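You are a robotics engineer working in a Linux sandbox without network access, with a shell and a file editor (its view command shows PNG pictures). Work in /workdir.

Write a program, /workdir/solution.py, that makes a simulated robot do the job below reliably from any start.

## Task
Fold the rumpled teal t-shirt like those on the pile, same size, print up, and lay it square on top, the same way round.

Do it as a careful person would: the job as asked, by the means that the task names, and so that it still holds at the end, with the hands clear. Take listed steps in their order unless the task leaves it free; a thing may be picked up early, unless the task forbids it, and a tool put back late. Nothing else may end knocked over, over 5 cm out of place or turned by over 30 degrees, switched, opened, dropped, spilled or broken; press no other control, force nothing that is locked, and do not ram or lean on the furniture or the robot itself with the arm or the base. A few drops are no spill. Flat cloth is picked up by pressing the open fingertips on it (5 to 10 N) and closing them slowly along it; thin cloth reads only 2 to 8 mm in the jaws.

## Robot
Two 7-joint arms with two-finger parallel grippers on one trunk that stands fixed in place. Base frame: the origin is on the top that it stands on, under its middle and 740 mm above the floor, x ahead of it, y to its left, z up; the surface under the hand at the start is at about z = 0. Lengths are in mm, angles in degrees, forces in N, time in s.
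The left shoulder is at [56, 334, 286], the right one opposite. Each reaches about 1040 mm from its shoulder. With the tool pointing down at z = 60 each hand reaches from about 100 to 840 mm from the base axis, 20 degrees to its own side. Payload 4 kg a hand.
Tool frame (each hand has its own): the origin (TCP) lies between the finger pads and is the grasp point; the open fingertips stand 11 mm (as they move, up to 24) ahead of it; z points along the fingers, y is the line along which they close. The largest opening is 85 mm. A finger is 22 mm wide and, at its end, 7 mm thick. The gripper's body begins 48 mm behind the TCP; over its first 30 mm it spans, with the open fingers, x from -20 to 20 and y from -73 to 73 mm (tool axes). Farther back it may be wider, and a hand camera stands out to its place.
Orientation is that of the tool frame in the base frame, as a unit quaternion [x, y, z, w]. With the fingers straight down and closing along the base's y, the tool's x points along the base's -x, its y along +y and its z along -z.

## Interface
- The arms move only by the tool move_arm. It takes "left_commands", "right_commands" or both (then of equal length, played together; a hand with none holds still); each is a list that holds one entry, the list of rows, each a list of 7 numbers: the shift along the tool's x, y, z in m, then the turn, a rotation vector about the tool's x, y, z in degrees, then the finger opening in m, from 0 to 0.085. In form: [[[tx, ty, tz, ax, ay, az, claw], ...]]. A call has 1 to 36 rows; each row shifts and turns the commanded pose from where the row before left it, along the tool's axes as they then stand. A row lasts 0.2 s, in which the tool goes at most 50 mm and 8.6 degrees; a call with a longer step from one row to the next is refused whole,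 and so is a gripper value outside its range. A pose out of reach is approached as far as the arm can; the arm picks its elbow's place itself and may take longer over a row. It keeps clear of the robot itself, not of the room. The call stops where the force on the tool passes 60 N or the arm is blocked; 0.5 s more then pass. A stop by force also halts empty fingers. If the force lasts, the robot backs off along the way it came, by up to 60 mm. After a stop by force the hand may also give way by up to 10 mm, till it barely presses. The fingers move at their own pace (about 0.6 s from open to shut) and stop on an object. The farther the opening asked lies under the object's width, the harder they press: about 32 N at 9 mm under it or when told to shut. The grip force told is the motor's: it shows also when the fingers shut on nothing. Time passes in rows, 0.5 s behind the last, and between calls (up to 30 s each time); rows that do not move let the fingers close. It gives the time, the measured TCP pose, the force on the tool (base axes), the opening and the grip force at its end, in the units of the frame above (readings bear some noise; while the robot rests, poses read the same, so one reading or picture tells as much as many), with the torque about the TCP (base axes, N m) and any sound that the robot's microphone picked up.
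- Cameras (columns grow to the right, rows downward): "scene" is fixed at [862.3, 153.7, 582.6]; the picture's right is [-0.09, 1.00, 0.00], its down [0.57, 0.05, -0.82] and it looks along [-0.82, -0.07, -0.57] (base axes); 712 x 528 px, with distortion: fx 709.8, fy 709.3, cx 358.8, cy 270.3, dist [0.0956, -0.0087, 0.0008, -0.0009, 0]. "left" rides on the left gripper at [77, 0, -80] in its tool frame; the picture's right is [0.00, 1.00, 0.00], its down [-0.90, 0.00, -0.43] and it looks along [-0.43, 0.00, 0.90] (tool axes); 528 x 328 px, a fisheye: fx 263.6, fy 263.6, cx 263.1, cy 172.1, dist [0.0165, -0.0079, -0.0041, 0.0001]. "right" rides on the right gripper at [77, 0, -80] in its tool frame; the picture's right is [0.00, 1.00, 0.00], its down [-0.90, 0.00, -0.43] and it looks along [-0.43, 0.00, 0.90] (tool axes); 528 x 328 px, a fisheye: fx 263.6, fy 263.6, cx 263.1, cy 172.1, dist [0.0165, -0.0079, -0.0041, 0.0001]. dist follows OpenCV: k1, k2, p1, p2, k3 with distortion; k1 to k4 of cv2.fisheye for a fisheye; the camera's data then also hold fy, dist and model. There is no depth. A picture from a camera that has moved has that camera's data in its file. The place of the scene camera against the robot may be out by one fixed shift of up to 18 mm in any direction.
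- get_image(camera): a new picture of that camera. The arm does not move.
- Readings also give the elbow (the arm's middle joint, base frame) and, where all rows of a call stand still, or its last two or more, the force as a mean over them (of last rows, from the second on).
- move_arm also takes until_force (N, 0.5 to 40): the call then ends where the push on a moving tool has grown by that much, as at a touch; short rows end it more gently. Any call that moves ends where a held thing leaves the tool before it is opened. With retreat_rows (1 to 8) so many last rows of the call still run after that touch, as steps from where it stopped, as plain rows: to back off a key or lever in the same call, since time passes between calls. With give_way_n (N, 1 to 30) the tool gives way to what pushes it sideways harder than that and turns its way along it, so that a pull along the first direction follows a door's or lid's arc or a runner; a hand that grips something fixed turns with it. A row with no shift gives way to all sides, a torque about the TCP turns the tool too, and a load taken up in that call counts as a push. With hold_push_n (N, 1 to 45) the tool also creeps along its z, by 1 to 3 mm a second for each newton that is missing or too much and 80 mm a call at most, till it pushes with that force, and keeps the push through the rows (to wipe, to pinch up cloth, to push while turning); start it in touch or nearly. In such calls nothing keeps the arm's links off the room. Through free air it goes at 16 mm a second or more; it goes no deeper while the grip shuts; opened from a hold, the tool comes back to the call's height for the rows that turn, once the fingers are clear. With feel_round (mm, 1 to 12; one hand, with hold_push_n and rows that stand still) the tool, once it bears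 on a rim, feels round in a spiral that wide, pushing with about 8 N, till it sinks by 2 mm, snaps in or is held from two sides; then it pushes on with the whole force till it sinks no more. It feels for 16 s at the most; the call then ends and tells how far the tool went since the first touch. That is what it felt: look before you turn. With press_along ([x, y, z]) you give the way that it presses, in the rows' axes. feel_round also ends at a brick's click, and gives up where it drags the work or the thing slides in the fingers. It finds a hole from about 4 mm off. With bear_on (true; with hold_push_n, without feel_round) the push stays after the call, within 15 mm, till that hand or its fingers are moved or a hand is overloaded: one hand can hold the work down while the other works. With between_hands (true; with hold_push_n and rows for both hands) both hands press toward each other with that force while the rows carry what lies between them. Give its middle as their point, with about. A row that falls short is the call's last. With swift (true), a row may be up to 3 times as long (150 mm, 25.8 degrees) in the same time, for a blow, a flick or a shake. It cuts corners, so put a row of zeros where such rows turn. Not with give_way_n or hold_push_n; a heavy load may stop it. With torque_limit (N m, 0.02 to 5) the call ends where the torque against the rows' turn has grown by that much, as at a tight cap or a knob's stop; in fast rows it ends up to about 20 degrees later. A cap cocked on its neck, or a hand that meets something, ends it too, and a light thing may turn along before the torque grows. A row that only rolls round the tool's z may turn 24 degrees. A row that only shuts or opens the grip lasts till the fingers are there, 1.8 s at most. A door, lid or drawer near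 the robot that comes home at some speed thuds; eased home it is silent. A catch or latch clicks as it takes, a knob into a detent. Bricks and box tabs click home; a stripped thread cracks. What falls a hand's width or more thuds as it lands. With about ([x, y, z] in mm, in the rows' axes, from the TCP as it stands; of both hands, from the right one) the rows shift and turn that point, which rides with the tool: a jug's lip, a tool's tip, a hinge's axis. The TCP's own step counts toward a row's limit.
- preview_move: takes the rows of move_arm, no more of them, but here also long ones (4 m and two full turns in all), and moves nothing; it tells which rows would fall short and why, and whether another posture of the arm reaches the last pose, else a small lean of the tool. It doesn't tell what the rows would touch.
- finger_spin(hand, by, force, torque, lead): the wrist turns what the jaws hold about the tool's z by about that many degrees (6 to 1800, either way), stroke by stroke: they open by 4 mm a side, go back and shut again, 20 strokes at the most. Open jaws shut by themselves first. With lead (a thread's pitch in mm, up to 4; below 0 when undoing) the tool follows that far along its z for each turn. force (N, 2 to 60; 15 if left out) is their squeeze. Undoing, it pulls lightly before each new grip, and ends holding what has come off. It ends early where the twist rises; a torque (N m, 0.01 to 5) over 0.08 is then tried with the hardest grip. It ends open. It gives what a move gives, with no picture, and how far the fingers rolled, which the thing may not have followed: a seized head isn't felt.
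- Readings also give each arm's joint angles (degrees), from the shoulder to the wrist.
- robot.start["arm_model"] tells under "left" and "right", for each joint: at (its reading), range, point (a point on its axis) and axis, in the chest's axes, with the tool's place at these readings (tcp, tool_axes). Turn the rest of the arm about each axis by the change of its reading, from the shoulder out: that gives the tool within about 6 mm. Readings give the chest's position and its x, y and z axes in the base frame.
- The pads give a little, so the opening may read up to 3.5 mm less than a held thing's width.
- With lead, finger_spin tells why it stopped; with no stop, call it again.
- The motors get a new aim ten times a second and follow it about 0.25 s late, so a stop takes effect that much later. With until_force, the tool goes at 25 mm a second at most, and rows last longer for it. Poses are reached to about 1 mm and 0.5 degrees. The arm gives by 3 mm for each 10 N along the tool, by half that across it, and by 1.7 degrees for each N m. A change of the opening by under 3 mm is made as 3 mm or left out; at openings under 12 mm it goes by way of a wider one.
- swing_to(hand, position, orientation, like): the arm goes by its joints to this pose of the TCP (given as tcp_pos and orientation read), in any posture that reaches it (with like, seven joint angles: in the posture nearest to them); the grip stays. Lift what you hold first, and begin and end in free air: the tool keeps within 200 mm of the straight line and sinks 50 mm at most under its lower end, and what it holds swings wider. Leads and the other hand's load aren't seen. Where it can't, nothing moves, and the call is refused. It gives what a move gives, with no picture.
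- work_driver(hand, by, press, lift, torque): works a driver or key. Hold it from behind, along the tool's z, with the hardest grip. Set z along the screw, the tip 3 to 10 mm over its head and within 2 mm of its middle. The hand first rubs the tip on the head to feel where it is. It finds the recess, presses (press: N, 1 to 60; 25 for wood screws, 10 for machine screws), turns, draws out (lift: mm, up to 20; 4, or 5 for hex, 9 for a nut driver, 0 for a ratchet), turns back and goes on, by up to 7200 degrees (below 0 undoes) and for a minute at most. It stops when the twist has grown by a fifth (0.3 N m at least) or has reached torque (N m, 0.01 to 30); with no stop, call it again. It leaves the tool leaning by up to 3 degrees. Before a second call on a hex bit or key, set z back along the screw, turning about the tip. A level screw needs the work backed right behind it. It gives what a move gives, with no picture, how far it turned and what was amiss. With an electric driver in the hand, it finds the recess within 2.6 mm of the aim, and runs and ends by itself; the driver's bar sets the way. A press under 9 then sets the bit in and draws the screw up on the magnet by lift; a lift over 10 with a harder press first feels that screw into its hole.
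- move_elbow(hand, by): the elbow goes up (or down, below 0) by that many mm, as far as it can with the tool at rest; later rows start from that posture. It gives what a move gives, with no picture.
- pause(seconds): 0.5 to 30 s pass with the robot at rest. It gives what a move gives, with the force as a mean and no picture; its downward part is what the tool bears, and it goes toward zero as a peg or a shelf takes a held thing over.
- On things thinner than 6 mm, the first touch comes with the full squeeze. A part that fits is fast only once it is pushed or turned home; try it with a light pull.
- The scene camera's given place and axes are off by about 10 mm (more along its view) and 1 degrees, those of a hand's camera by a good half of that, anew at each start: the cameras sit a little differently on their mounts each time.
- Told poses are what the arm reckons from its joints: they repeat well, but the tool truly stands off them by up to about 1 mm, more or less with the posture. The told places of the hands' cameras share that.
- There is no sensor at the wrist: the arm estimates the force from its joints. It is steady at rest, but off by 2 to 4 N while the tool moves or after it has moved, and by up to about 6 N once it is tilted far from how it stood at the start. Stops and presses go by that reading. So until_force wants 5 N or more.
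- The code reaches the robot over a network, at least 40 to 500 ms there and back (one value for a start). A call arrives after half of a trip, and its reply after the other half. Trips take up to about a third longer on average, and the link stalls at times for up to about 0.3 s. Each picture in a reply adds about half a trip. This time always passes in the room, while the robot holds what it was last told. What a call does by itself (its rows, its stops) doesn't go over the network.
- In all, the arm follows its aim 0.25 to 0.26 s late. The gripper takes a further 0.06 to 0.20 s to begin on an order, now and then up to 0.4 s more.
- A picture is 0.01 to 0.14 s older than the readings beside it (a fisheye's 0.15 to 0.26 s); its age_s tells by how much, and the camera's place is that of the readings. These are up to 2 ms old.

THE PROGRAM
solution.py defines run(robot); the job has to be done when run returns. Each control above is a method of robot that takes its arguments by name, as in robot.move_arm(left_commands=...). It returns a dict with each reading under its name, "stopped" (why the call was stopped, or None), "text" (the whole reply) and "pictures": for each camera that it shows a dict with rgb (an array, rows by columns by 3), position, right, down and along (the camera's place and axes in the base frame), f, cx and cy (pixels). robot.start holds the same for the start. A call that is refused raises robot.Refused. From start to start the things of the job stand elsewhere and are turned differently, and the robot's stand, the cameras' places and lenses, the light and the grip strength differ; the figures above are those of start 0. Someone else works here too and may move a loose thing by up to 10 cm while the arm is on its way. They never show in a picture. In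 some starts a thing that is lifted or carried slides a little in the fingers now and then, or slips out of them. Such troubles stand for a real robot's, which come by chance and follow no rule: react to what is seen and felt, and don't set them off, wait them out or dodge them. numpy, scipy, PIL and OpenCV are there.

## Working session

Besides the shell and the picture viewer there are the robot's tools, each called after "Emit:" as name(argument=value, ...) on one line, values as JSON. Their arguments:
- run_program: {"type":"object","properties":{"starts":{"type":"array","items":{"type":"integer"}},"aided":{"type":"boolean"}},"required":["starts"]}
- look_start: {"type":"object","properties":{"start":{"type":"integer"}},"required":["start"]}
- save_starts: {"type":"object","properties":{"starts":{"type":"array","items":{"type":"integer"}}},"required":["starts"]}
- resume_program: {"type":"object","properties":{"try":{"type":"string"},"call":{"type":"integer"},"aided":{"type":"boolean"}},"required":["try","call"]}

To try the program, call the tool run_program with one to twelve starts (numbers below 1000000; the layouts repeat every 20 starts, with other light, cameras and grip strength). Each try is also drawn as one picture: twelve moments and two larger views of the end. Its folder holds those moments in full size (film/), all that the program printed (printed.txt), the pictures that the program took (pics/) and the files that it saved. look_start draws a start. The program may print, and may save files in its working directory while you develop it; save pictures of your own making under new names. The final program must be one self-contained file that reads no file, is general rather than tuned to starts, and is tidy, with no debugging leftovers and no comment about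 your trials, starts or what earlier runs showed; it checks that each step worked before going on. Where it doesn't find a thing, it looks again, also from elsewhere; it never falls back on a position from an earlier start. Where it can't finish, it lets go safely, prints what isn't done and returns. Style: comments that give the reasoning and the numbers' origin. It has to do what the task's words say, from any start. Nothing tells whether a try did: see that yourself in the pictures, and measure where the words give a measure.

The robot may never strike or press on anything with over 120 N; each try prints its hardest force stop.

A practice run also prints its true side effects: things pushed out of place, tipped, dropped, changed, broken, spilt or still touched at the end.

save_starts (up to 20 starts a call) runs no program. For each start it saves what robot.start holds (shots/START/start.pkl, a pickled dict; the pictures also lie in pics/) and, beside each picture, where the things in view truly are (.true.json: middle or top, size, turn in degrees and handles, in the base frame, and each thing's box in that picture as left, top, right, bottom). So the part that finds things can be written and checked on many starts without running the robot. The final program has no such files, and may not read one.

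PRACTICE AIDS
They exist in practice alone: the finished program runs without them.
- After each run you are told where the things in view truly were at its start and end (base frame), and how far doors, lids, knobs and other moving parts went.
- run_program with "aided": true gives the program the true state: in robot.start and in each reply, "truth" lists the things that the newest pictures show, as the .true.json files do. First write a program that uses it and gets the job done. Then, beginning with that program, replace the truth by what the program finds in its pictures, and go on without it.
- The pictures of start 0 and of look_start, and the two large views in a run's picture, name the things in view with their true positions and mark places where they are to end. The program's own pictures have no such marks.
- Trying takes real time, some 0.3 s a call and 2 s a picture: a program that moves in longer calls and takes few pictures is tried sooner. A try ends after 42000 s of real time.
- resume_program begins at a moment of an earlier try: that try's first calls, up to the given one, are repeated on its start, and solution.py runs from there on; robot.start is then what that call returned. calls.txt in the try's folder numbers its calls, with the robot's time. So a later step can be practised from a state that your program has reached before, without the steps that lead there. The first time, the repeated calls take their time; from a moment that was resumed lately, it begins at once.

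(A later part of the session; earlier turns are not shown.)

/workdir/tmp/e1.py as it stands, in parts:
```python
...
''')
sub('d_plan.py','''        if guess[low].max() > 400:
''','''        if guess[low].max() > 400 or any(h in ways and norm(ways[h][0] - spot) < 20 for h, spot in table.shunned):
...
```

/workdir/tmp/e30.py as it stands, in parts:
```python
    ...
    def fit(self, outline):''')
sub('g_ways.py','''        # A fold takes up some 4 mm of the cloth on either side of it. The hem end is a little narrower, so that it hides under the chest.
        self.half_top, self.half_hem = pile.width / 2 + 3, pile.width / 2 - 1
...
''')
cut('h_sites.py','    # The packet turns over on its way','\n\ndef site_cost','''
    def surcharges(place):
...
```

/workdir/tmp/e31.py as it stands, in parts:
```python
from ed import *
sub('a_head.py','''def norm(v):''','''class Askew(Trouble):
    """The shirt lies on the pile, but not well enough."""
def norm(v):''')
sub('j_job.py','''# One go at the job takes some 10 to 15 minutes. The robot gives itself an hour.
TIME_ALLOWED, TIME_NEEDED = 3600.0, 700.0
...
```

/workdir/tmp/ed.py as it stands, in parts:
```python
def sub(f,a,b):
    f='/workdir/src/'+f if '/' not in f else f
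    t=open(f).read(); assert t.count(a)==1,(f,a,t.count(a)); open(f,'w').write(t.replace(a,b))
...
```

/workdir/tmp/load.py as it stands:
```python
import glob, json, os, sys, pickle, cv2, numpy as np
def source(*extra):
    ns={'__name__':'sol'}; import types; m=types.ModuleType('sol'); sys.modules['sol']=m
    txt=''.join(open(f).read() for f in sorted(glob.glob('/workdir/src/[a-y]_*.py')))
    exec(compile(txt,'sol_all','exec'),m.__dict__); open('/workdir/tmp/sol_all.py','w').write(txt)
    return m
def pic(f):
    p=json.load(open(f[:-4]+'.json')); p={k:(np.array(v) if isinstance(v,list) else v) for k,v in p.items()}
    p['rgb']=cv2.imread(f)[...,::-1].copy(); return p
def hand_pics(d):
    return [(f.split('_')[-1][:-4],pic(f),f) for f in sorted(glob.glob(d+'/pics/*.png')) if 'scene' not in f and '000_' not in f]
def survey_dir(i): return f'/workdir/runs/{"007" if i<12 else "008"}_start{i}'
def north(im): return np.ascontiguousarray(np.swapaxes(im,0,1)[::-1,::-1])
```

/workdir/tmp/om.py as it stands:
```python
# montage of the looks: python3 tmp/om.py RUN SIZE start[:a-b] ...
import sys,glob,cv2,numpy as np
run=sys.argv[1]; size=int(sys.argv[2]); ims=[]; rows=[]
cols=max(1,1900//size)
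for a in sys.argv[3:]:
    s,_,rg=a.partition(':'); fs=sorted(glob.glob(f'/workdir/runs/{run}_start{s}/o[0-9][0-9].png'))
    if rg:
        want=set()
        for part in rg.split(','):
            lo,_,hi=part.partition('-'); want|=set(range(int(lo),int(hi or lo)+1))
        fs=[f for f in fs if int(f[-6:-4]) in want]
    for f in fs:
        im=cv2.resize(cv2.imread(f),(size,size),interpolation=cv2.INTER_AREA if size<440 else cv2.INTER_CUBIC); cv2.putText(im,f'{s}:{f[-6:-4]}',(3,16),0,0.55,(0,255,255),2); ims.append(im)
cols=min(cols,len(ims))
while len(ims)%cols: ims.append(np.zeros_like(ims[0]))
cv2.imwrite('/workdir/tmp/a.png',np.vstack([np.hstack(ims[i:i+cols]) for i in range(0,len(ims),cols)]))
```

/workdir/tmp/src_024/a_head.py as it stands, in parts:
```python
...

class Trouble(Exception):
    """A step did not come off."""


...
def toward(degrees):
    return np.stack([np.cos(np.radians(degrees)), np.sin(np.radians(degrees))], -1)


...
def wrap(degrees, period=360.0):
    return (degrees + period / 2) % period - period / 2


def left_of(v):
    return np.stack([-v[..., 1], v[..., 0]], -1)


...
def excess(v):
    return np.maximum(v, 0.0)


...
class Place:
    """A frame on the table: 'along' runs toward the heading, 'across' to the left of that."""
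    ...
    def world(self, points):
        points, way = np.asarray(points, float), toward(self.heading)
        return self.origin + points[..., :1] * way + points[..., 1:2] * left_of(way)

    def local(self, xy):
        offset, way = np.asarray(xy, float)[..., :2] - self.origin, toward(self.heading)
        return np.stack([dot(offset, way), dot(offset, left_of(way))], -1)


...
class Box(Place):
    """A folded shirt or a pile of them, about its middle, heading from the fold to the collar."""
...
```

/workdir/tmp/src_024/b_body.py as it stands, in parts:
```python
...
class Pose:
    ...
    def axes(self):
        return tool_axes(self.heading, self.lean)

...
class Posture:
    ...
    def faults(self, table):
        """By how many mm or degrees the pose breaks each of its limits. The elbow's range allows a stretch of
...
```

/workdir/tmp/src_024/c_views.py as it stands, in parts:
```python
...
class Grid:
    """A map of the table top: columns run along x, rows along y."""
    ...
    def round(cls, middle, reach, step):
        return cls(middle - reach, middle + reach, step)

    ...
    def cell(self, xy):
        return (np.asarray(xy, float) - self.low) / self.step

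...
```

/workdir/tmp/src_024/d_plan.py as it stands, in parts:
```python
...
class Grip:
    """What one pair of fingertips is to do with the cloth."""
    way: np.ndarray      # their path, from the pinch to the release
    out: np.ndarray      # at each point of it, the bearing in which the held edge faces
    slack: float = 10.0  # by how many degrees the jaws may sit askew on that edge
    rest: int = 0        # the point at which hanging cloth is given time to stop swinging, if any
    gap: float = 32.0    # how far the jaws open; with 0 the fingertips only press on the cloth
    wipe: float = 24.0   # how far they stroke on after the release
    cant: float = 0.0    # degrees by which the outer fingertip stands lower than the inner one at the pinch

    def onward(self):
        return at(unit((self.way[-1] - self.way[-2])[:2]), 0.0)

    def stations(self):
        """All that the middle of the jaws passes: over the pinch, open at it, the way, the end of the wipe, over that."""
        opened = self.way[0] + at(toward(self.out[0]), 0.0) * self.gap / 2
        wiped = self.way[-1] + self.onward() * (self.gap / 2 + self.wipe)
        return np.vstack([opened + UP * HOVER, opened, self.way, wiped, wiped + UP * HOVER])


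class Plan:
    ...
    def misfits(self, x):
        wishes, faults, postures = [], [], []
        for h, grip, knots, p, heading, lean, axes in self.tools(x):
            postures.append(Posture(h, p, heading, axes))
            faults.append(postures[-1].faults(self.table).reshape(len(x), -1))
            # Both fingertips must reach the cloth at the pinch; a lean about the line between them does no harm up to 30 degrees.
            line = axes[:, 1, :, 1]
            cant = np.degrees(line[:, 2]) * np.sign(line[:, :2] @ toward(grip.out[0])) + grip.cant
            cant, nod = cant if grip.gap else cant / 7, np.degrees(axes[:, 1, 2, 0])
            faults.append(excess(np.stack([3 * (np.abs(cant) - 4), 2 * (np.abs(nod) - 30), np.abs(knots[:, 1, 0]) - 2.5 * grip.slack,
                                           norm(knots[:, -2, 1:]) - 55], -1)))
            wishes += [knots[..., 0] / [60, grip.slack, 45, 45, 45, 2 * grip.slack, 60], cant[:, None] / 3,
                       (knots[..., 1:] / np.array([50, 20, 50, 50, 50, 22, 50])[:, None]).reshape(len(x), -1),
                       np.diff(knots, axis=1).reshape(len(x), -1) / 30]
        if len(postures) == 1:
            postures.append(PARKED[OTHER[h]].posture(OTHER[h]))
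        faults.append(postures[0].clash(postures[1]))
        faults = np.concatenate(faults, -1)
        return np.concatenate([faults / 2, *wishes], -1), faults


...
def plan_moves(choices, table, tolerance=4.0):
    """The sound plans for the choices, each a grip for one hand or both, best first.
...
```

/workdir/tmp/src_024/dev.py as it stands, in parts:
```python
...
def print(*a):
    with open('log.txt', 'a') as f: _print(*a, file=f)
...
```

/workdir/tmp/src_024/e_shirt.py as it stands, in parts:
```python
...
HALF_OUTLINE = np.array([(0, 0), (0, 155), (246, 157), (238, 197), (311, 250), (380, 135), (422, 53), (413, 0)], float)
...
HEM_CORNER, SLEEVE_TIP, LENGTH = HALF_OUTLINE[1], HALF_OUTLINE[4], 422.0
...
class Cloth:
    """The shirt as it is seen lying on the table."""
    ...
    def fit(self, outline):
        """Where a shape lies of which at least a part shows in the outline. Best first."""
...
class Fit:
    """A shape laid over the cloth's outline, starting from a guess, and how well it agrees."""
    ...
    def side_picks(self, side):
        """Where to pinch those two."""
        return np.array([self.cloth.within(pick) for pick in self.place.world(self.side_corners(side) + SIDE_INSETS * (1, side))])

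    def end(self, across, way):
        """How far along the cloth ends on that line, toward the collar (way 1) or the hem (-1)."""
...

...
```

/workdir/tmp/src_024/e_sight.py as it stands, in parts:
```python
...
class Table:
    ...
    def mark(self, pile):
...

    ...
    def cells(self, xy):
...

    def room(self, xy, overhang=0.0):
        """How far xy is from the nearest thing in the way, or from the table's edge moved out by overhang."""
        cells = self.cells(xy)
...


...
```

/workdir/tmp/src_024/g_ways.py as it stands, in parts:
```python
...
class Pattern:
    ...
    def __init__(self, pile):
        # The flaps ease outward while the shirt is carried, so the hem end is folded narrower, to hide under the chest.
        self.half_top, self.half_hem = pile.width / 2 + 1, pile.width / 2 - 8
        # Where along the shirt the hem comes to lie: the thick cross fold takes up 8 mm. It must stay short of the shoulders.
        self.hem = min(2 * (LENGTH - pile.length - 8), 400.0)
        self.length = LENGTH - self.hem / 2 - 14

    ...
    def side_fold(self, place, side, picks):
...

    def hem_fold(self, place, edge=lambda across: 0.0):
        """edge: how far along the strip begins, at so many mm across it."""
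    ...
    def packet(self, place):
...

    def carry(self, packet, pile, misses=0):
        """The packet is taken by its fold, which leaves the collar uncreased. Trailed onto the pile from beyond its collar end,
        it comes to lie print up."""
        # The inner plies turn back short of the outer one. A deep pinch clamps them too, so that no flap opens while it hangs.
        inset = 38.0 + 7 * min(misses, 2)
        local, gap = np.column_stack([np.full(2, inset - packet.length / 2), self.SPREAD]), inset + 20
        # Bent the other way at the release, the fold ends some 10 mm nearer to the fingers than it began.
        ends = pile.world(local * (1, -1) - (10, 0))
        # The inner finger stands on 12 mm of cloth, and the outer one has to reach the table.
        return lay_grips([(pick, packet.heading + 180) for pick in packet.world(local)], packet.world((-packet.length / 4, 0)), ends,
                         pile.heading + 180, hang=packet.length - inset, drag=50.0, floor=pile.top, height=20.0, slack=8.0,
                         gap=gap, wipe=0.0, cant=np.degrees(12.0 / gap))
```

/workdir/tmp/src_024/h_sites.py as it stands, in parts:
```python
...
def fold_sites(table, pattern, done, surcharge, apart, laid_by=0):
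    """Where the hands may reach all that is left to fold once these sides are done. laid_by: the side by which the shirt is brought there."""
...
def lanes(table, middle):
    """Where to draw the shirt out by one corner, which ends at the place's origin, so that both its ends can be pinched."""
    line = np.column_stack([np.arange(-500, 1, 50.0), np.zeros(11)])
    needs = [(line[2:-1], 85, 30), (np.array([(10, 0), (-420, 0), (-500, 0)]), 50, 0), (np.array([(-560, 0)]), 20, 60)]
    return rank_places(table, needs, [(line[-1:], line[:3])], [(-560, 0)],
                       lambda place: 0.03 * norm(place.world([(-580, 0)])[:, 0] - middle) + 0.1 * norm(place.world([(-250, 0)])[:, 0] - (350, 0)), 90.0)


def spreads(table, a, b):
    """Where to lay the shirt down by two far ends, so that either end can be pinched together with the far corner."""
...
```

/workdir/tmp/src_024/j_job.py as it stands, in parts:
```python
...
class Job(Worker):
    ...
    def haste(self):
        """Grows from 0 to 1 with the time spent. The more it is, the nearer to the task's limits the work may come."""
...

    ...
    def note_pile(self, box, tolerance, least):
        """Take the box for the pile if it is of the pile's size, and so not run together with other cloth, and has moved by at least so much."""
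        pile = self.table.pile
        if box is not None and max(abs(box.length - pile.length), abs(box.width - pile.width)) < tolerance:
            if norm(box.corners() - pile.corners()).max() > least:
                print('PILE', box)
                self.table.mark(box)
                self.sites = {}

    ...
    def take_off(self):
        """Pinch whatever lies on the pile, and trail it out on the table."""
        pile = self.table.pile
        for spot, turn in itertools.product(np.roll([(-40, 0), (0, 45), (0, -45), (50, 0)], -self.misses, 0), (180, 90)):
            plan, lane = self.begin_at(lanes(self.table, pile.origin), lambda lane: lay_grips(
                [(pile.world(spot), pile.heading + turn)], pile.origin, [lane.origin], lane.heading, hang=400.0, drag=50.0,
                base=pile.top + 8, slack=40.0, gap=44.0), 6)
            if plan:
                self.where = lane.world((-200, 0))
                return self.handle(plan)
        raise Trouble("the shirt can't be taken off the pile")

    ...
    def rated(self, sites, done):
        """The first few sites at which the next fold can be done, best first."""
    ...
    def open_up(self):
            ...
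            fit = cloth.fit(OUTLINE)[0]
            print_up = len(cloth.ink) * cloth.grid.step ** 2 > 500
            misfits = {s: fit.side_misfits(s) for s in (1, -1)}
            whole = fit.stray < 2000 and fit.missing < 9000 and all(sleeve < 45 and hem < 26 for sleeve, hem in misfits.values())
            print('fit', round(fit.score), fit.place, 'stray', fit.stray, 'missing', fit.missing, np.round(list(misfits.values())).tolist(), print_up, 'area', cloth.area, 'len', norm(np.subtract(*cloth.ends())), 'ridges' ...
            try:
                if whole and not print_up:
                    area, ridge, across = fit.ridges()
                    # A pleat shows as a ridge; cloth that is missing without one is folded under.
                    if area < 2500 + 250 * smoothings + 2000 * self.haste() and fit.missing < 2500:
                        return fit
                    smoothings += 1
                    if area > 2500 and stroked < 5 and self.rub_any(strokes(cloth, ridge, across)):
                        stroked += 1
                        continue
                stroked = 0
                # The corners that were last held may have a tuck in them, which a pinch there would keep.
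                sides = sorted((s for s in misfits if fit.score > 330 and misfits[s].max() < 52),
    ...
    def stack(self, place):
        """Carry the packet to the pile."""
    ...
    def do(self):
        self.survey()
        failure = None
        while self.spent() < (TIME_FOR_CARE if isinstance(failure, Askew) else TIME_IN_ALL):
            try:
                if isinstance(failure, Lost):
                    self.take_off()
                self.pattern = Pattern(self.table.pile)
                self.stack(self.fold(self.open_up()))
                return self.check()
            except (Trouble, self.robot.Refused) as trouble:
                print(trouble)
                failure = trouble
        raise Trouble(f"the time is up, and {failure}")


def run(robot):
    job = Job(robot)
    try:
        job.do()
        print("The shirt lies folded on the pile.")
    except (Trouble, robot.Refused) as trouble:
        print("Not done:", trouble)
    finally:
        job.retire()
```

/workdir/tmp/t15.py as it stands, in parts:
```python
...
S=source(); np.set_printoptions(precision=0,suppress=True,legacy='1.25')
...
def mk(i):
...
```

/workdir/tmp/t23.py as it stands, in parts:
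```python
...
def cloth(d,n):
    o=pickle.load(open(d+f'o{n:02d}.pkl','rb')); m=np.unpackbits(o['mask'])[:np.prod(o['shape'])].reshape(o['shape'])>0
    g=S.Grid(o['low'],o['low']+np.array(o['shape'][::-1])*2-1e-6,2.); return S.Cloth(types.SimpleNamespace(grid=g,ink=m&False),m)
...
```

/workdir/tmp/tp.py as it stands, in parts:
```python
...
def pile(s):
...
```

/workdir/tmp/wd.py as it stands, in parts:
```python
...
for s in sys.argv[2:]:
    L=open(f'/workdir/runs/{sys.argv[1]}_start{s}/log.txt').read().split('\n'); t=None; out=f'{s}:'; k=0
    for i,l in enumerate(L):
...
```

View /workdir/tmp/a.png

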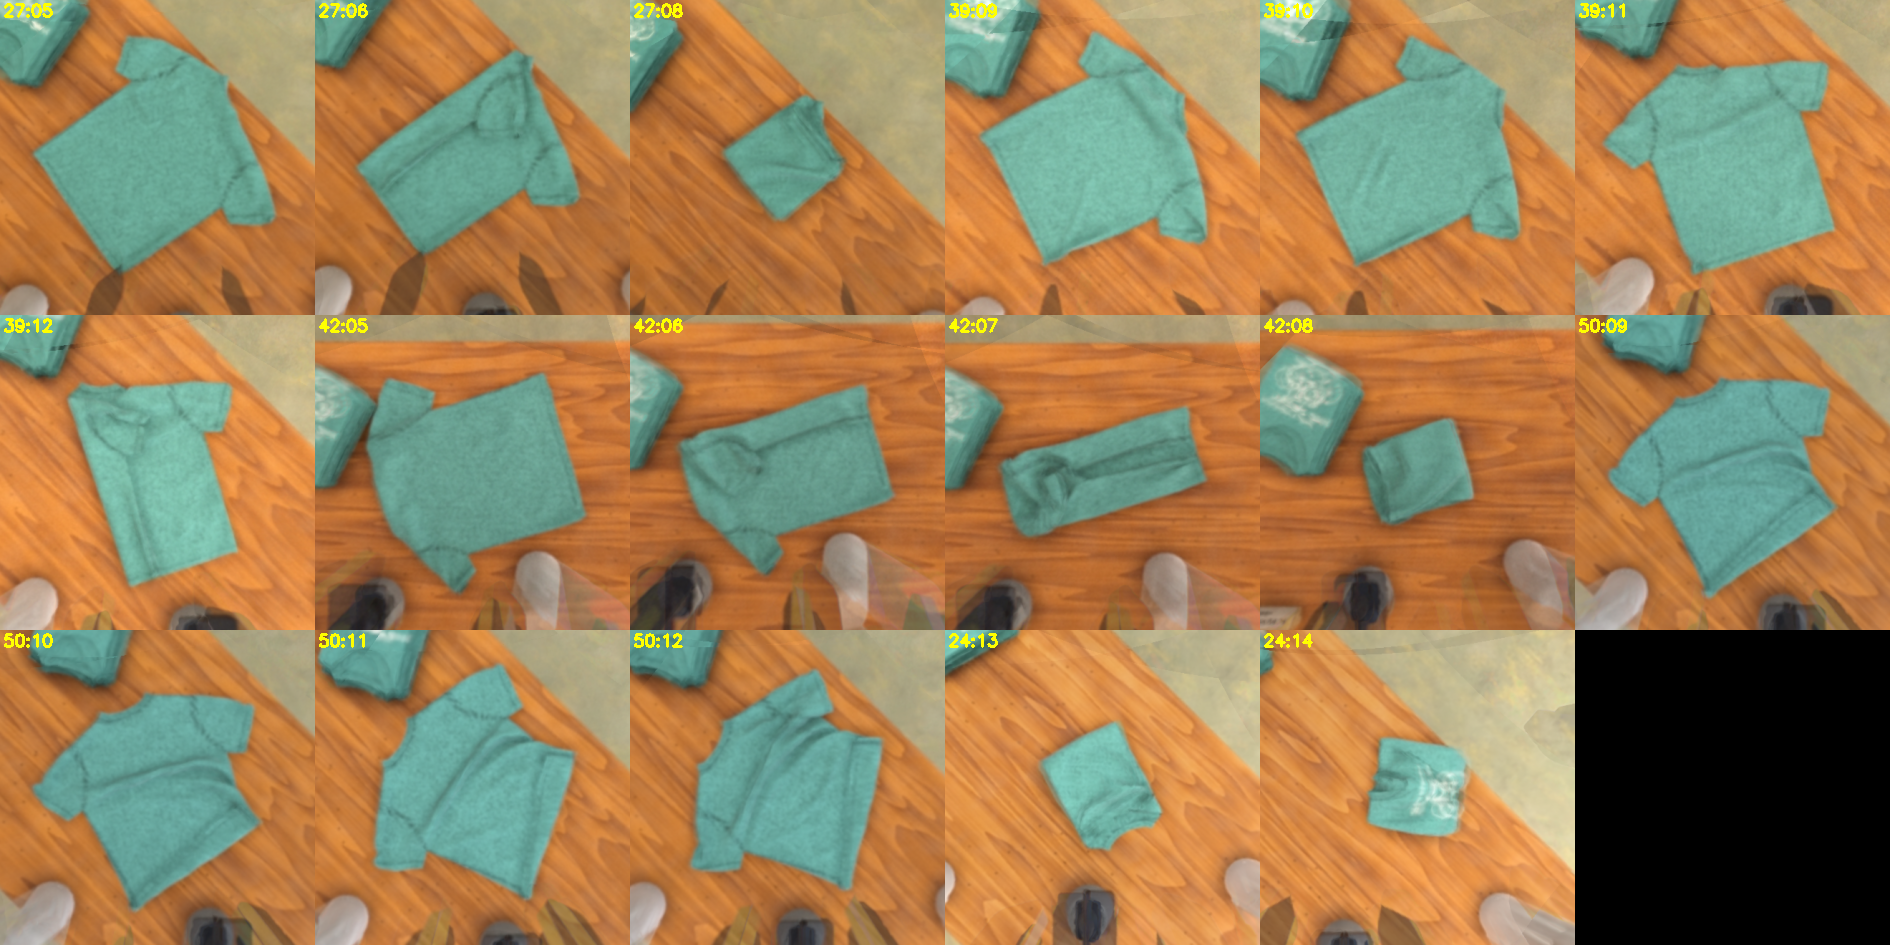

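```bash
cd /workdir; export OMP_NUM_THREADS=1; grep -A24 "^HANDLE draw_out call 76" runs/024_start35/log.txt | grep "move_arm\|image" | cut -c1-230 | head -9; cat tmp/t19.py; python3 tmp/t19.py 15; cp tmp/a.png tmp/b.png; python3 tmp/om.py 024 400 35:1-3; python3 - <<'E'
import cv2,numpy as np
a=cv2.imread('tmp/a.png'); b=cv2.imread('tmp/b.png'); b=cv2.resize(b,None,fx=700/b.shape[0],fy=700/b.shape[0]); W=max(a.shape[1],b.shape[1])
pad=lambda i:np.pad(i,((0,0),(0,W-i.shape[1]),(0,0))); cv2.imwrite('tmp/a.png',np.vstack([pad(a),pad(b)]))
E
```

```text
  #77 move_arm t=254.5 real=915 | l [690,325,68] F[0,0,0] w32.4/0 q[0,56,-1,61,1,62,84]
  #78 move_arm t=257.3 real=944 | l [677,323,26] F[2,-1,3] w3.3/41 q[0,58,-2,67,2,56,84]
  #79 move_arm t=261.8 real=1005 | l [650,272,560] F[2,-1,-3] w3.3/40 q[8,29,4,25,0,100,37]
  #80 move_arm t=266.5 real=1064 | l [279,-141,36] F[0,-2,-1] w3.3/40 q[65,46,-5,92,14,41,-36]
  #81 move_arm t=269.2 real=1089 | l [255,-173,195] F[2,0,-1] w32.1/0 q[66,36,-8,78,9,66,-34]
  #84 move_arm t=280.2 real=1097 | l [405,221,494] F[1,-2,0] w85.2/0 q[8,-9,2,86,-14,81,34] | r [407,-184,494] F[0,0,-1] w84.9/0 q[9,-7,-2,85,-14,80,32]
  #85 image left {"own_corners":[[325,-263,-730],[272,-120,-728],[570,28,-731],[448,-190,-739]],"neck":[553,23,-738],"lies_open":0.35,"top_z":-681.0}
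  #86 image right {"own_corners":[[325,-263,-730],[272,-120,-728],[570,28,-731],[448,-190,-739]],"neck":[553,23,-738],"lies_open":0.35,"top_z":-681.0}
  #89 move_arm t=291.7 real=1105 | l [376,135,464] F[1,-2,-1] w85.2/0 q[28,1,-12,78,10,90,-44] | r [377,-99,464] F[1,-1,0] w84.9/0 q[42,3,-2,76,11,90,-45]
import sys; sys.path.insert(0,'/workdir/tmp')
from t15 import *
ims=[]
for i in map(int,sys.argv[1:]):
    j=mk(i); T=j.table; g=S.Grid((-500,-650),(900,800),2.0)
    vs=[S.View(p[0],p[1],j.mounts[p[0]]) for p in hand_pics(survey_dir(i))]; st=[]
    for v in vs:
        rgb,sh=v.flatten(g,0.); rgb[~sh]=np.nan; st.append(rgb)
    im=np.nan_to_num(np.nanmedian(st,0))[...,::-1].astype(np.uint8).copy()
    r=T.room(g.xy)>0; im[r&~S.grow(r,-1)]=(255,255,255)
    cv2.polylines(im,[g.cell(T.pile.corners()).astype(np.int32)],True,(0,0,255),1); cv2.arrowedLine(im,tuple(g.cell(T.pile.origin).astype(int).tolist()),tuple(g.cell(T.pile.world((110,0))).astype(int).tolist()),(0,0,255),2)
    for h in S.HANDS:
        for R in (250,800): cv2.circle(im,tuple(g.cell(S.FOOT[h]).astype(int).tolist()),R//2,(255,255,0),1)
    ims.append(north(im)); print(i,T.pile,[p.mean(0) for p in T.pieces])
cv2.imwrite('/workdir/tmp/a.png',np.hstack(ims))
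15 Box(origin=array([274., 184.]), heading=147.52880477905273, length=221.0, width=185.0, top=58.0) [array([272., 187.]), array([163., -57.])]
```

View /workdir/tmp/a.png

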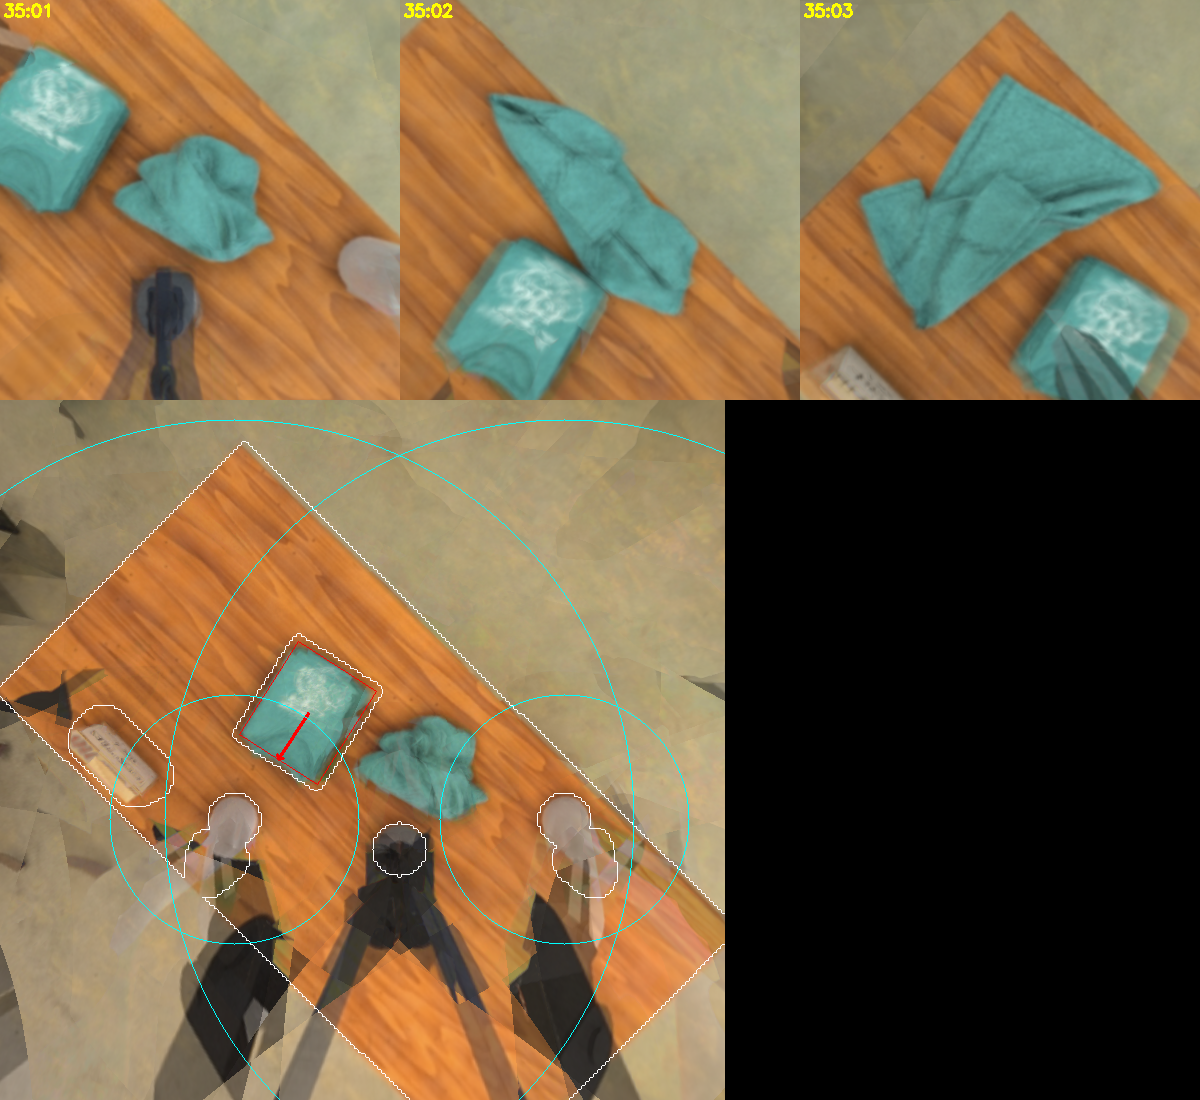

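```bash
cd /workdir; export OMP_NUM_THREADS=1; cat > tmp/t24.py <<'E'
import sys,re; sys.path.insert(0,'/workdir/tmp')
from t15 import *
def one(s):
    d=f'runs/{sys.argv[1]}_start{s}/'; j=mk(int(s)%20); out=''
    num=lambda l:[float(x) for x in re.findall(r'-?\d+\.?\d*',l)]
    for l in open(d+'log.txt'):
        if l.startswith('PILE'): v=num(l); j.table.mark(S.Box(np.array(v[:2]),*v[2:6]))
        if l.startswith('packet'): v=num(l); pk=S.Box(np.array(v[:2]),*v[2:6])
        if l.startswith('CHECK'):
            plan=S.plan_moves(j.pattern.carry(pk,j.table.pile),j.table,10.)[0]; P=j.table.pile; out+=f'{s} '
            for h in sorted(S.HANDS,key=lambda h:-P.local(plan.grips[h].way[-1])[1]):
                w=plan.ways[h]; g=plan.grips[h]
                out+=h[0]+' lat'+str([round(float(w[k].lean@S.left_of(S.toward(g.out[k])))) for k in (0,4,6,9,12)])+' fwd'+str([round(float(w[k].lean@S.toward(g.out[k]))) for k in (6,12)])+' tw'+str([round(float(S.wrap(w[k].heading-g.out[k]-90,180))) for k in (0,6,12)])+' '
            out+=' '.join(l.split()[3:])[:27].replace(' ',',')+'\n'
    return out.replace(', ',',')
print(''.join(Pool(2).map(one,sys.argv[2:],1)))
E
python3 tmp/t24.py 024 24 27 31 32 37 39 40 41 42 50 53
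```

```text
24 l lat[-1,-5,-12,-10,-12] fwd[0,-7] tw[0,1,3] r lat[10,6,-35,-26,-23] fwd[42,27] tw[0,-2,-1] [,3.4,5.6,9.1,26.8],0.866,0
24 l lat[1,-6,-14,-12,-12] fwd[-1,-7] tw[0,0,3] r lat[12,0,-36,-26,-23] fwd[37,27] tw[0,-3,-2] [,3.1,0.8,1.4,39.6],0.859,-
27 r lat[-5,-17,-25,-19,-18] fwd[4,-14] tw[0,0,0] l lat[8,4,3,2,0] fwd[0,-3] tw[0,0,0] [,2.9,4.5,15.7,-1.2],0.891,
31 r lat[-11,-26,-27,-22,-19] fwd[32,20] tw[1,37,18] l lat[0,-2,-6,-4,-2] fwd[1,-1] tw[0,8,1] [,2.6,0.4,9.4,11.9],0.9,-3.
32 r lat[-20,-24,-34,-27,-24] fwd[19,3] tw[5,36,22] l lat[-6,-1,-2,-2,-3] fwd[-1,-3] tw[-1,2,0] [,4.2,10.8,13.8,-2.3],0.892
32 r lat[-5,-19,-37,-28,-24] fwd[6,-18] tw[1,-12,-18] l lat[-1,5,4,0,-3] fwd[0,-4] tw[0,0,0] [17.8,9.8,20.,-2.,],0.885,2
32 r lat[-19,-26,-33,-28,-25] fwd[21,5] tw[-1,32,19] l lat[-6,-9,-12,-6,-4] fwd[1,-3] tw[-1,-6,-1] [10.5,2.1,11.9,11.3],0.901,
37 r lat[7,-1,-5,-7,-9] fwd[3,-6] tw[4,12,1] l lat[7,3,2,1,0] fwd[1,0] tw[-5,-1,0] [,3.5,-1.7,17.5,10.8],0.917
37 r lat[5,-1,-4,-3,-6] fwd[3,-11] tw[2,12,1] l lat[5,0,-1,-1,-1] fwd[0,0] tw[-4,0,0] [,6.5,1.2,16.,12.3],0.911,-
39 r lat[-21,-21,-24,-23,-25] fwd[10,-8] tw[9,14,1] l lat[-8,-4,-2,-2,-2] fwd[1,-2] tw[0,0,0] [13.9,5.8,9.,-1.7],0.882,6.
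39 r lat[-20,-20,-24,-24,-24] fwd[11,-9] tw[4,13,3] l lat[-6,-3,-2,-2,-1] fwd[-1,-3] tw[-1,0,0] [10.3,7.1,12.9,0.2],0.92,2.
40 r lat[-18,-9,-12,-6,-9] fwd[9,1] tw[17,29,9] l lat[-1,2,-2,8,1] fwd[0,0] tw[-2,-2,0] [11.1,0.5,4.8,13.1],0.891,-
41 r lat[-12,-21,-15,-12,-12] fwd[30,20] tw[1,39,15] l lat[0,-1,-1,0,0] fwd[2,0] tw[0,4,1] [13.1,-4.3,3.4,-1.9],0.908,
42 r lat[-16,-14,-4,-2,-5] fwd[22,6] tw[-2,17,0] l lat[-5,-4,0,11,6] fwd[2,-3] tw[3,-7,-2] [,9.9,-3.6,-1.,1.2],0.917,-
50 r lat[-19,-10,-9,-4,-9] fwd[-4,-21] tw[5,14,7] l lat[-3,0,2,3,1] fwd[1,-2] tw[0,1,0] [10.5,12.4,12.4,0.3],0.896,
53 r lat[-9,-9,-9,-9,-9] fwd[4,1] tw[0,0,0] l lat[2,1,2,2,3] fwd[0,0] tw[0,-1,0] [11.6,5.1,12.4,2.6],0.905,-
```

```bash
cd /workdir; export OMP_NUM_THREADS=1; cat > tmp/t25.py <<'E'
import sys,re; sys.path.insert(0,'/workdir/tmp')
from load import *
import types
S=source()
def cloth(d,n):
    o=pickle.load(open(d+f'o{n:02d}.pkl','rb')); m=np.unpackbits(o['mask'])[:np.prod(o['shape'])].reshape(o['shape'])>0
    g=S.Grid(o['low'],o['low']+np.array(o['shape'][::-1])*2-1e-6,2.); return S.Cloth(types.SimpleNamespace(grid=g,ink=m&False),m)
for d in sorted(glob.glob('runs/02[24]_start*/')):
    last=None
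    for l in open(d+'log.txt'):
        if l.startswith('LOOK'): n=int(l.split()[1])
        if l.startswith('fit'): last=l
        if l.startswith('HANDLE'):
            if 'fold' in l and last:
                v=[float(x) for x in re.findall(r'-?\d+\.?\d*',last)]; c=cloth(d,n); P=S.Place(np.array(v[1:3]),v[3]); f=S.Fit(c,S.OUTLINE,P)
                ys=np.array([-110,-85,-53,-25,0,25,53,85,110]); want=np.interp(abs(ys),S.HALF_OUTLINE[:4:-1,1],S.HALF_OUTLINE[:4:-1,0])
                print(d[6:-1].replace('_start',' '),n,'m',int(f.missing),[int(round(w-f.end(y,1))) for y,w in zip(ys,want)])
            last=None
E
python3 tmp/t25.py | sed 's/, /,/g' | paste - - 
```

```text
22 20 8 m 1268 [-8,-7,-9,-2,4,8,18,17,11]	22 20 26 m 184 [-5,-4,-5,4,6,7,5,4,2]
22 20 37 m 160 [0,3,5,-1,-1,0,7,6,2]	22 21 8 m 140 [1,2,3,4,2,2,3,4,1]
22 22 8 m 0 [-6,-8,-7,-3,-3,-3,-5,-2,-3]	22 22 38 m 140 [-16,-14,-9,-5,-3,-2,1,-1,0]
22 22 112 m 36 [-10,-6,0,6,3,1,5,5,3]	22 22 125 m 0 [-4,-2,-4,-1,-1,0,-5,-3,-5]
22 23 17 m 452 [-5,0,6,17,13,9,7,9,4]	22 25 13 m 0 [-6,-1,0,2,1,2,-3,-1,-2]
22 26 7 m 224 [2,6,16,10,5,4,0,-2,-5]	22 28 13 m 436 [-4,-2,0,8,4,1,8,4,1]
22 29 9 m 0 [0,0,0,2,-1,-2,-3,-6,-7]	22 30 5 m 596 [3,5,8,7,5,6,1,1,1]
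22 33 7 m 100 [-14,-8,-1,4,5,1,0,4,0]	22 34 6 m 28 [-8,-6,-4,4,-1,-5,2,1,-1]
22 36 7 m 252 [-2,3,2,4,2,4,2,4,2]	24 24 10 m 0 [-1,1,-1,1,1,2,-5,-11,-8]
24 24 26 m 0 [1,1,6,6,2,3,-2,-2,-7]	24 27 5 m 2352 [17,24,37,24,18,11,-1,-2,-5]
24 31 11 m 0 [0,-1,-2,-1,-4,-3,-6,-5,-6]	24 32 5 m 4 [0,1,-4,-1,-3,-5,-6,-4,-6]
24 32 19 m 0 [-2,1,-2,-1,-2,-3,-4,-3,-5]	24 32 27 m 16 [-7,-4,-1,2,3,4,1,0,-1]
24 37 8 m 0 [-4,-2,-5,1,-1,2,-2,1,0]	24 37 19 m 224 [-23,-17,-5,-3,-4,-4,-2,2,1]
24 39 11 m 1824 [19,26,37,16,8,3,-1,-2,-3]	24 39 18 m 64 [-1,1,2,4,6,5,-2,-6,-9]
24 40 6 m 0 [-6,-4,-2,0,-2,1,-1,-3,-6]	24 41 9 m 120 [0,0,-3,-1,-5,-3,-9,-11,-13]
24 42 5 m 2300 [-9,4,15,11,6,10,17,12,16]	24 50 20 m 0 [-5,-6,-4,1,0,1,-3,-3,-4]
24 53 7 m 96 [-3,-2,0,2,3,5,3,2,3]	
```

```bash
cd /workdir/tmp; cat > e32.py <<'E'
from ed import *
sub('a_head.py','''class Trouble(Exception):
''','''class Hopeless(Exception):
    """The job can't be finished."""


class Trouble(Exception):
''')
sub('j_job.py','''                    if area < 2500 + 250 * smoothings + 2000 * self.haste() and fit.missing < 2500:''','''                    if area < 2500 + 250 * smoothings + 2000 * self.haste() and fit.missing < 900 + 600 * self.haste():''')
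sub('j_job.py','''                    # A pleat shows as a ridge; cloth that is missing without one is folded under.
''','''                    # A pleat shows as a ridge. Cloth that is missing without one is folded under; half the collar makes 2000 square mm.
''')
sub('h_sites.py','''    needs = [(line[2:-1], 85, 30), ''','''    # It may come to lie 150 mm to either side, and slides off the table if much of it hangs over: the edge counts far more than the pile.
    needs = [(line[2:-1], 85, -55), (line[1:], 0, -110), ''')
sub('d_plan.py','''    cant: float = 0.0    # degrees by which the outer fingertip stands lower than the inner one at the pinch
''','''    cant: float = 0.0    # degrees by which the outer fingertip stands lower than the inner one at the pinch
    wring: float = 60.0  # by how many degrees the jaws may roll on the way, which wrings the cloth in them
''')
sub('d_plan.py','''            cant, nod = cant if grip.gap else cant / 7, np.degrees(axes[:, 1, 2, 0])
            faults.append(excess(np.stack([3 * (np.abs(cant) - 4), 2 * (np.abs(nod) - 30), ''','''            cant, nods = cant if grip.gap else cant / 7, np.degrees(axes[:, 1:-2:3, 2, 0])
            faults.append(excess(np.stack([3 * (np.abs(cant) - 4), 2 * (np.abs(nods[:, 0]) - 30), ''')
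sub('d_plan.py','''cant[:, None] / 3,
''','''cant[:, None] / 3, (nods - nods[:, :1]) / grip.wring,
''')
sub('g_ways.py','gap=gap, wipe=0.0, cant=np.degrees(12.0 / gap))','gap=gap, wipe=0.0, cant=np.degrees(12.0 / gap), wring=14.0)')
sub('g_ways.py','''the fold ends some 10 mm nearer to the fingers than it began.
        ends = pile.world(local * (1, -1) - (10, 0))''','''the fold ends some 8 mm nearer to the fingers than it began.
        ends = pile.world(local * (1, -1) - (8, 0))''')
sub('g_ways.py','''the thick cross fold takes up 8 mm. It must stay short of the shoulders.
        self.hem = min(2 * (LENGTH - pile.length - 8), 400.0)
        self.length = LENGTH - self.hem / 2 - 14''','''the thick cross fold takes up 3 mm. It must stay short of the shoulders.
        self.hem = min(2 * (LENGTH - pile.length - 3), 398.0)
        self.length = LENGTH - self.hem / 2 - 3''')
sub('j_job.py','''        pile = self.table.pile
        for spot, turn in''','''        pile = self.table.pile
        if self.misses > 3:
            raise Hopeless("the shirt is neither on the table nor on the pile")
        for spot, turn in''')
sub('j_job.py','''raise Trouble("the shirt can't be taken off the pile")''','''raise Hopeless("the shirt can't be taken off the pile")''')
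sub('j_job.py','''raise Trouble(f"the time is up, and {failure}")''','''raise Hopeless(f"the time is up, and {failure}")''')
sub('j_job.py','''    except (Trouble, robot.Refused) as trouble:
        print("Not done:"''','''    except (Hopeless, Trouble, robot.Refused) as trouble:
        print("Not done:"''')
E
python3 e32.py; cd ..; export OMP_NUM_THREADS=1; python3 tmp/t24.py 024 24 31 32 41; cat > tmp/t26.py <<'E'
import sys; sys.path.insert(0,'/workdir/tmp')
from t15 import *
import itertools
def one(i):
    j=mk(i); T=j.table; g=T.grid; im=np.dstack([(T.room(g.xy)>0)*120]*3).astype(np.uint8); im[T.from_fixtures<0]=(255,0,0); out=f'{i}'
    for k,(c,p) in enumerate(itertools.islice(S.lanes(T,np.array([350,0.])),3)):
        cv2.polylines(im,[g.cell(p.world([(-30,15),(0,0),(-480,0)])).astype(np.int32)],False,[(255,0,255),(0,255,0),(0,255,0)][k],2-(k>0)); out+=f' {c:.0f}/{T.from_edge[T.cells(p.world([(a,0) for a in range(-450,1,50)]))].min():.0f}'
    c,p=next(S.spreads(T,np.array([0,1.]),np.zeros(2))); cv2.polylines(im,[g.cell(p.world([(0,220),(0,-220),(-290,0)])).astype(np.int32)],True,(255,255,0),1); out+=f' s{c:.0f}'
    im=north(im[110:490,160:450]); cv2.putText(im,str(i),(5,35),0,1.0,(0,255,255),2); return im,out
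R=Pool(2).map(one,range(20),1); print(' | '.join(r[1] for r in R)); ims=[r[0] for r in R]
cv2.imwrite('/workdir/tmp/a.png',np.vstack([np.hstack(ims[r:r+5]) for r in range(0,len(ims),5)]))
E
python3 tmp/t26.py
```

```text
24 l lat[-12,-11,-10,-11,-11] fwd[-6,-6] tw[0,-2,2] r lat[5,2,-36,-25,-23] fwd[41,29] tw[-2,-25,-12] [,3.4,5.6,9.1,26.8],0.866,0
24 l lat[0,-1,-1,-1,-8] fwd[-3,-7] tw[-1,0,3] r lat[10,2,-33,-25,-23] fwd[47,30] tw[-3,-28,-16] [,3.1,0.8,1.4,39.6],0.859,-
31 r lat[-32,-33,-27,-23,-17] fwd[29,14] tw[2,-5,-3] l lat[5,7,5,7,10] fwd[0,-11] tw[6,13,1] [,2.6,0.4,9.4,11.9],0.9,-3.
32 r lat[-21,-24,-35,-26,-24] fwd[14,1] tw[5,40,24] l lat[-6,-3,-5,-5,-4] fwd[-1,-3] tw[-1,1,0] [,4.2,10.8,13.8,-2.3],0.892
32 r lat[-12,-17,-35,-27,-24] fwd[15,-14] tw[1,-19,-22] l lat[-9,-4,-7,-8,-6] fwd[-5,-2] tw[0,1,0] [17.8,9.8,20.,-2.,],0.885,2
32 r lat[-21,-24,-34,-27,-25] fwd[16,4] tw[-2,37,19] l lat[-6,-6,-6,-4,-4] fwd[1,-3] tw[-1,-2,-1] [10.5,2.1,11.9,11.3],0.901,
41 r lat[-13,-14,-17,-7,-9] fwd[13,18] tw[1,54,20] l lat[1,0,0,2,1] fwd[2,-1] tw[0,5,0] [13.1,-4.3,3.4,-1.9],0.908,

0 15/228 15/196 19/180 s11 | 1 35/207 38/128 54/207 s342 | 2 33/176 35/256 38/212 s58 | 3 17/153 25/153 26/224 s114 | 4 17/153 23/210 25/154 s34 | 5 20/153 25/153 41/198 s181 | 6 21/154 35/181 37/131 s156 | 7 16/154 18/154 21/152 s17 | 8 21/154 23/142 26/197 s31 | 9 21/153 26/224 34/119 s41 | 10 16/153 18/153 23/244 s52 | 11 20/156 21/157 26/199 s23 | 12 16/153 18/153 21/153 s10 | 13 34/180 36/184 40/164 s18 | 14 24/162 34/127 38/129 s83 | 15 81/113 114/115 195/174 s182 | 16 25/150 35/128 39/128 s100 | 17 17/188 20/243 21/191 s4 | 18 22/161 23/158 23/155 s26 | 19 16/153 18/154 21/150 s21
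```

View /workdir/tmp/a.png

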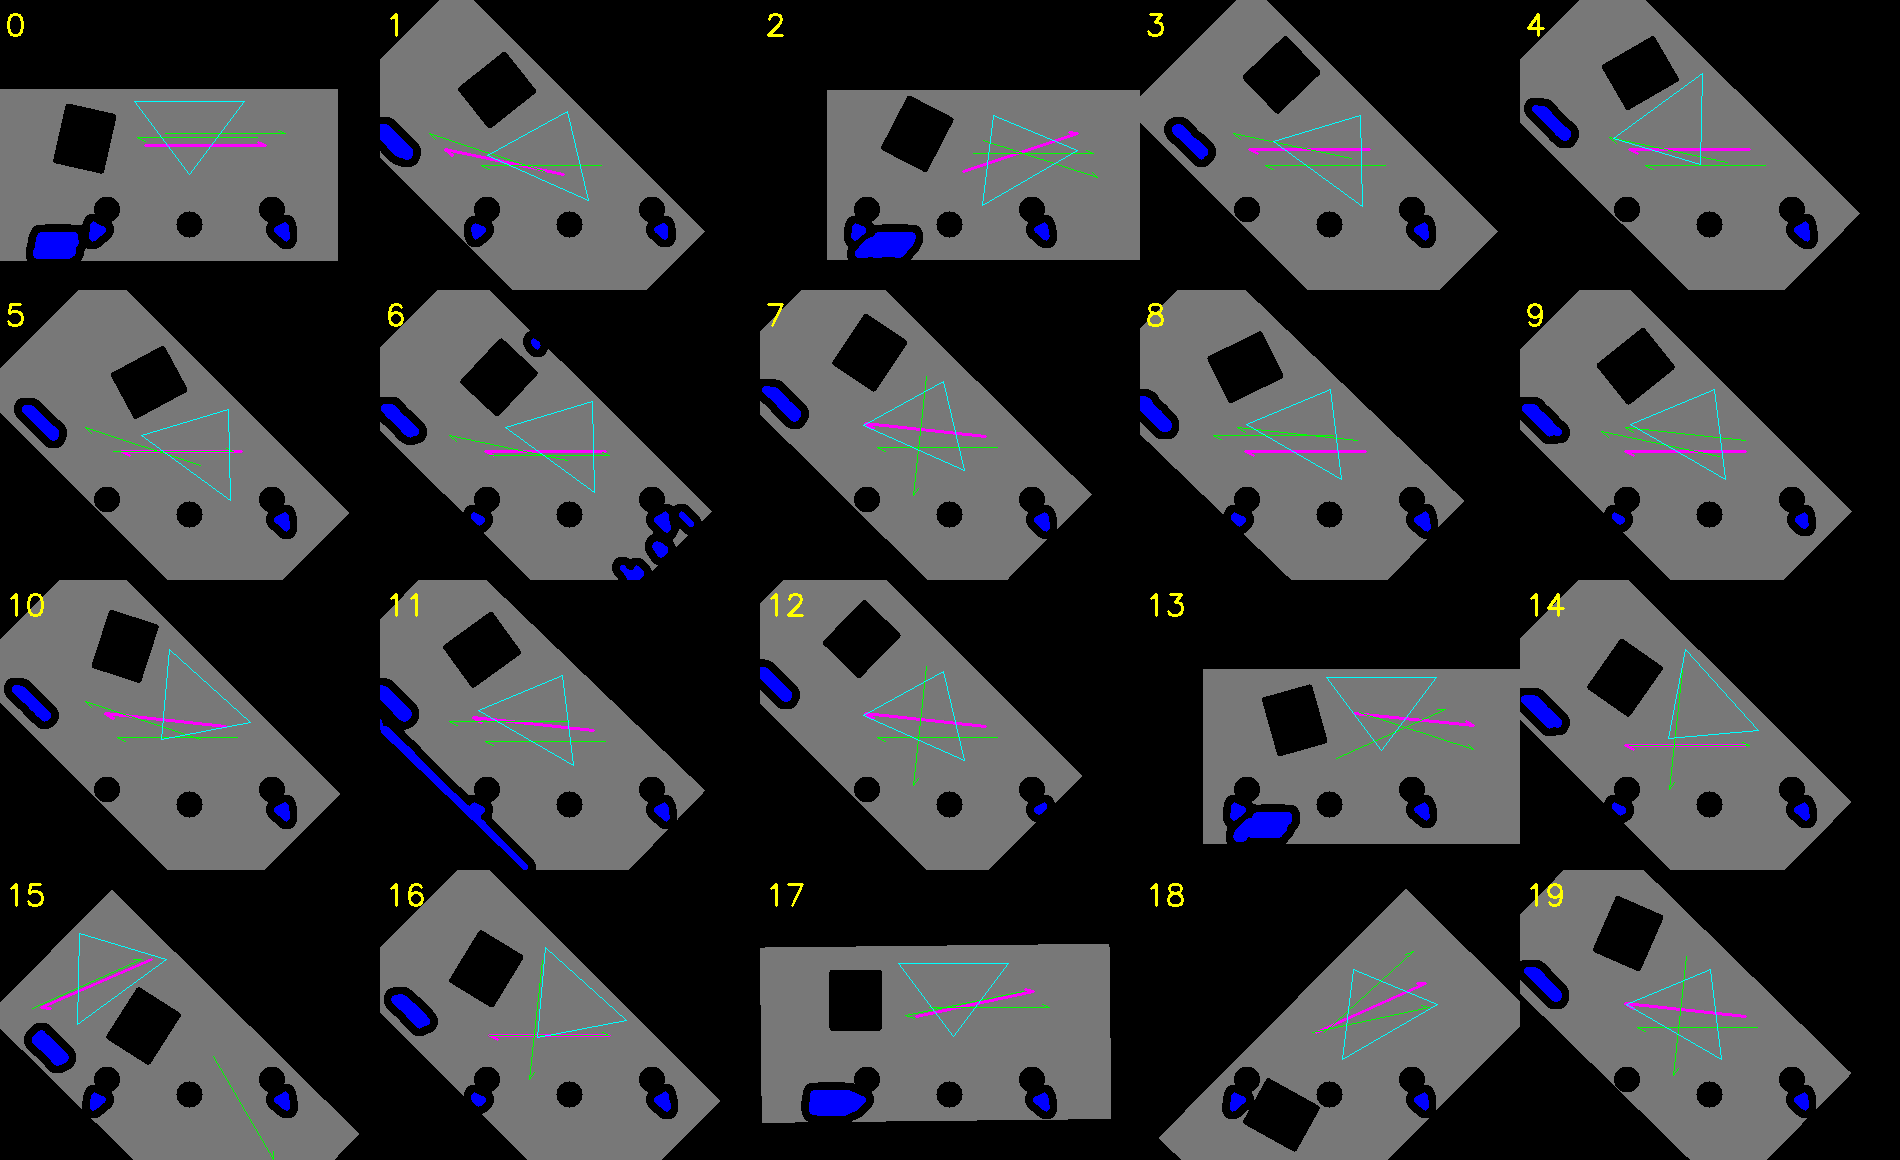

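```bash
cd /workdir; export OMP_NUM_THREADS=1; cat > tmp/t27.py <<'E'
import sys; sys.path.insert(0,'/workdir/tmp')
from t15 import *
def one(i):
    j=mk(i); T=j.table; out=''; P=j.pattern
    for side in (1,-1):
        for c,site in j.rated(S.fold_sites(T,P,[],lambda p:0.,45.,side),[])[:3]:
            best=lambda ch:min((p.cost for p in S.plan_moves(ch,T)),default=np.inf)
            out+=f'{i} to{side} c{c:.0f} {site.origin} h{site.heading:.0f} sides {[round(best(P.side_fold(site,s,site.world(P.side_picks(s)))),1) for s in (1,-1)]} hem {best(P.hem_fold(site)):.1f}'
            for plan in S.plan_moves(P.carry(P.packet(site),T.pile),T)[:1]:
                out+=f' carry {plan.cost:.1f} '+' '.join(h[0]+str([round(float(np.degrees(w[k].axes()[2,0]))) for k in (0,6,12)]) for h,w in plan.ways.items())
            out+='\n'
    return out
print(''.join(Pool(2).map(one,[int(a) for a in sys.argv[1:]],1)))
E
python3 tmp/t27.py 4 15
```

```text
4 to1 c186 [124.  32.] h18 sides [0.2, 0.0] hem 4.8 carry 5.9 l[-6, -6, -4] r[-19, -32, -19]
4 to1 c208 [156.   0.] h30 sides [0.2, 0.0] hem 1.6 carry 4.8 l[-4, -4, -2] r[-20, -32, -19]
4 to1 c285 [124.  32.] h36 sides [1.5, 0.0] hem 1.5 carry 4.9 l[-8, -8, -7] r[-21, -32, -19]
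4 to-1 c168 [524. 144.] h210 sides [0.0, 0.1] hem 1.2 carry 6.9 r[-5, 14, 16] l[11, 10, 10]
4 to-1 c175 [476. 208.] h222 sides [0.0, 0.6] hem 4.9 carry 7.5 r[-8, 9, 14] l[2, 7, 9]
4 to-1 c189 [268. 192.] h300 sides [0.0, 0.9] hem 0.3 carry 1.4 l[-7, -1, -7] r[8, 16, 3]
15 to1 c1472 [412. 448.] h306 sides [inf, 0.9] hem 0.7 carry 0.4 l[-8, -7, -8] r[4, 4, 3]
15 to1 c1541 [332. 272.] h60 sides [2.2, 0.0] hem inf
15 to1 c1796 [380. 480.] h312 sides [inf, 1.6] hem 1.1 carry 0.5 l[-7, -6, -8] r[7, 10, 5]
15 to-1 c1230 [396. 448.] h306 sides [inf, 1.9] hem 0.6 carry 0.4 l[-8, -8, -8] r[3, 3, 3]
15 to-1 c1377 [428. 480.] h300 sides [inf, 3.7] hem 1.7 carry 0.5 l[-7, -7, -8] r[8, 7, 5]
15 to-1 c1767 [444. 432.] h300 sides [inf, 0.8] hem 0.7 carry 0.4 l[-9, -9, -9] r[2, 0, 2]
```

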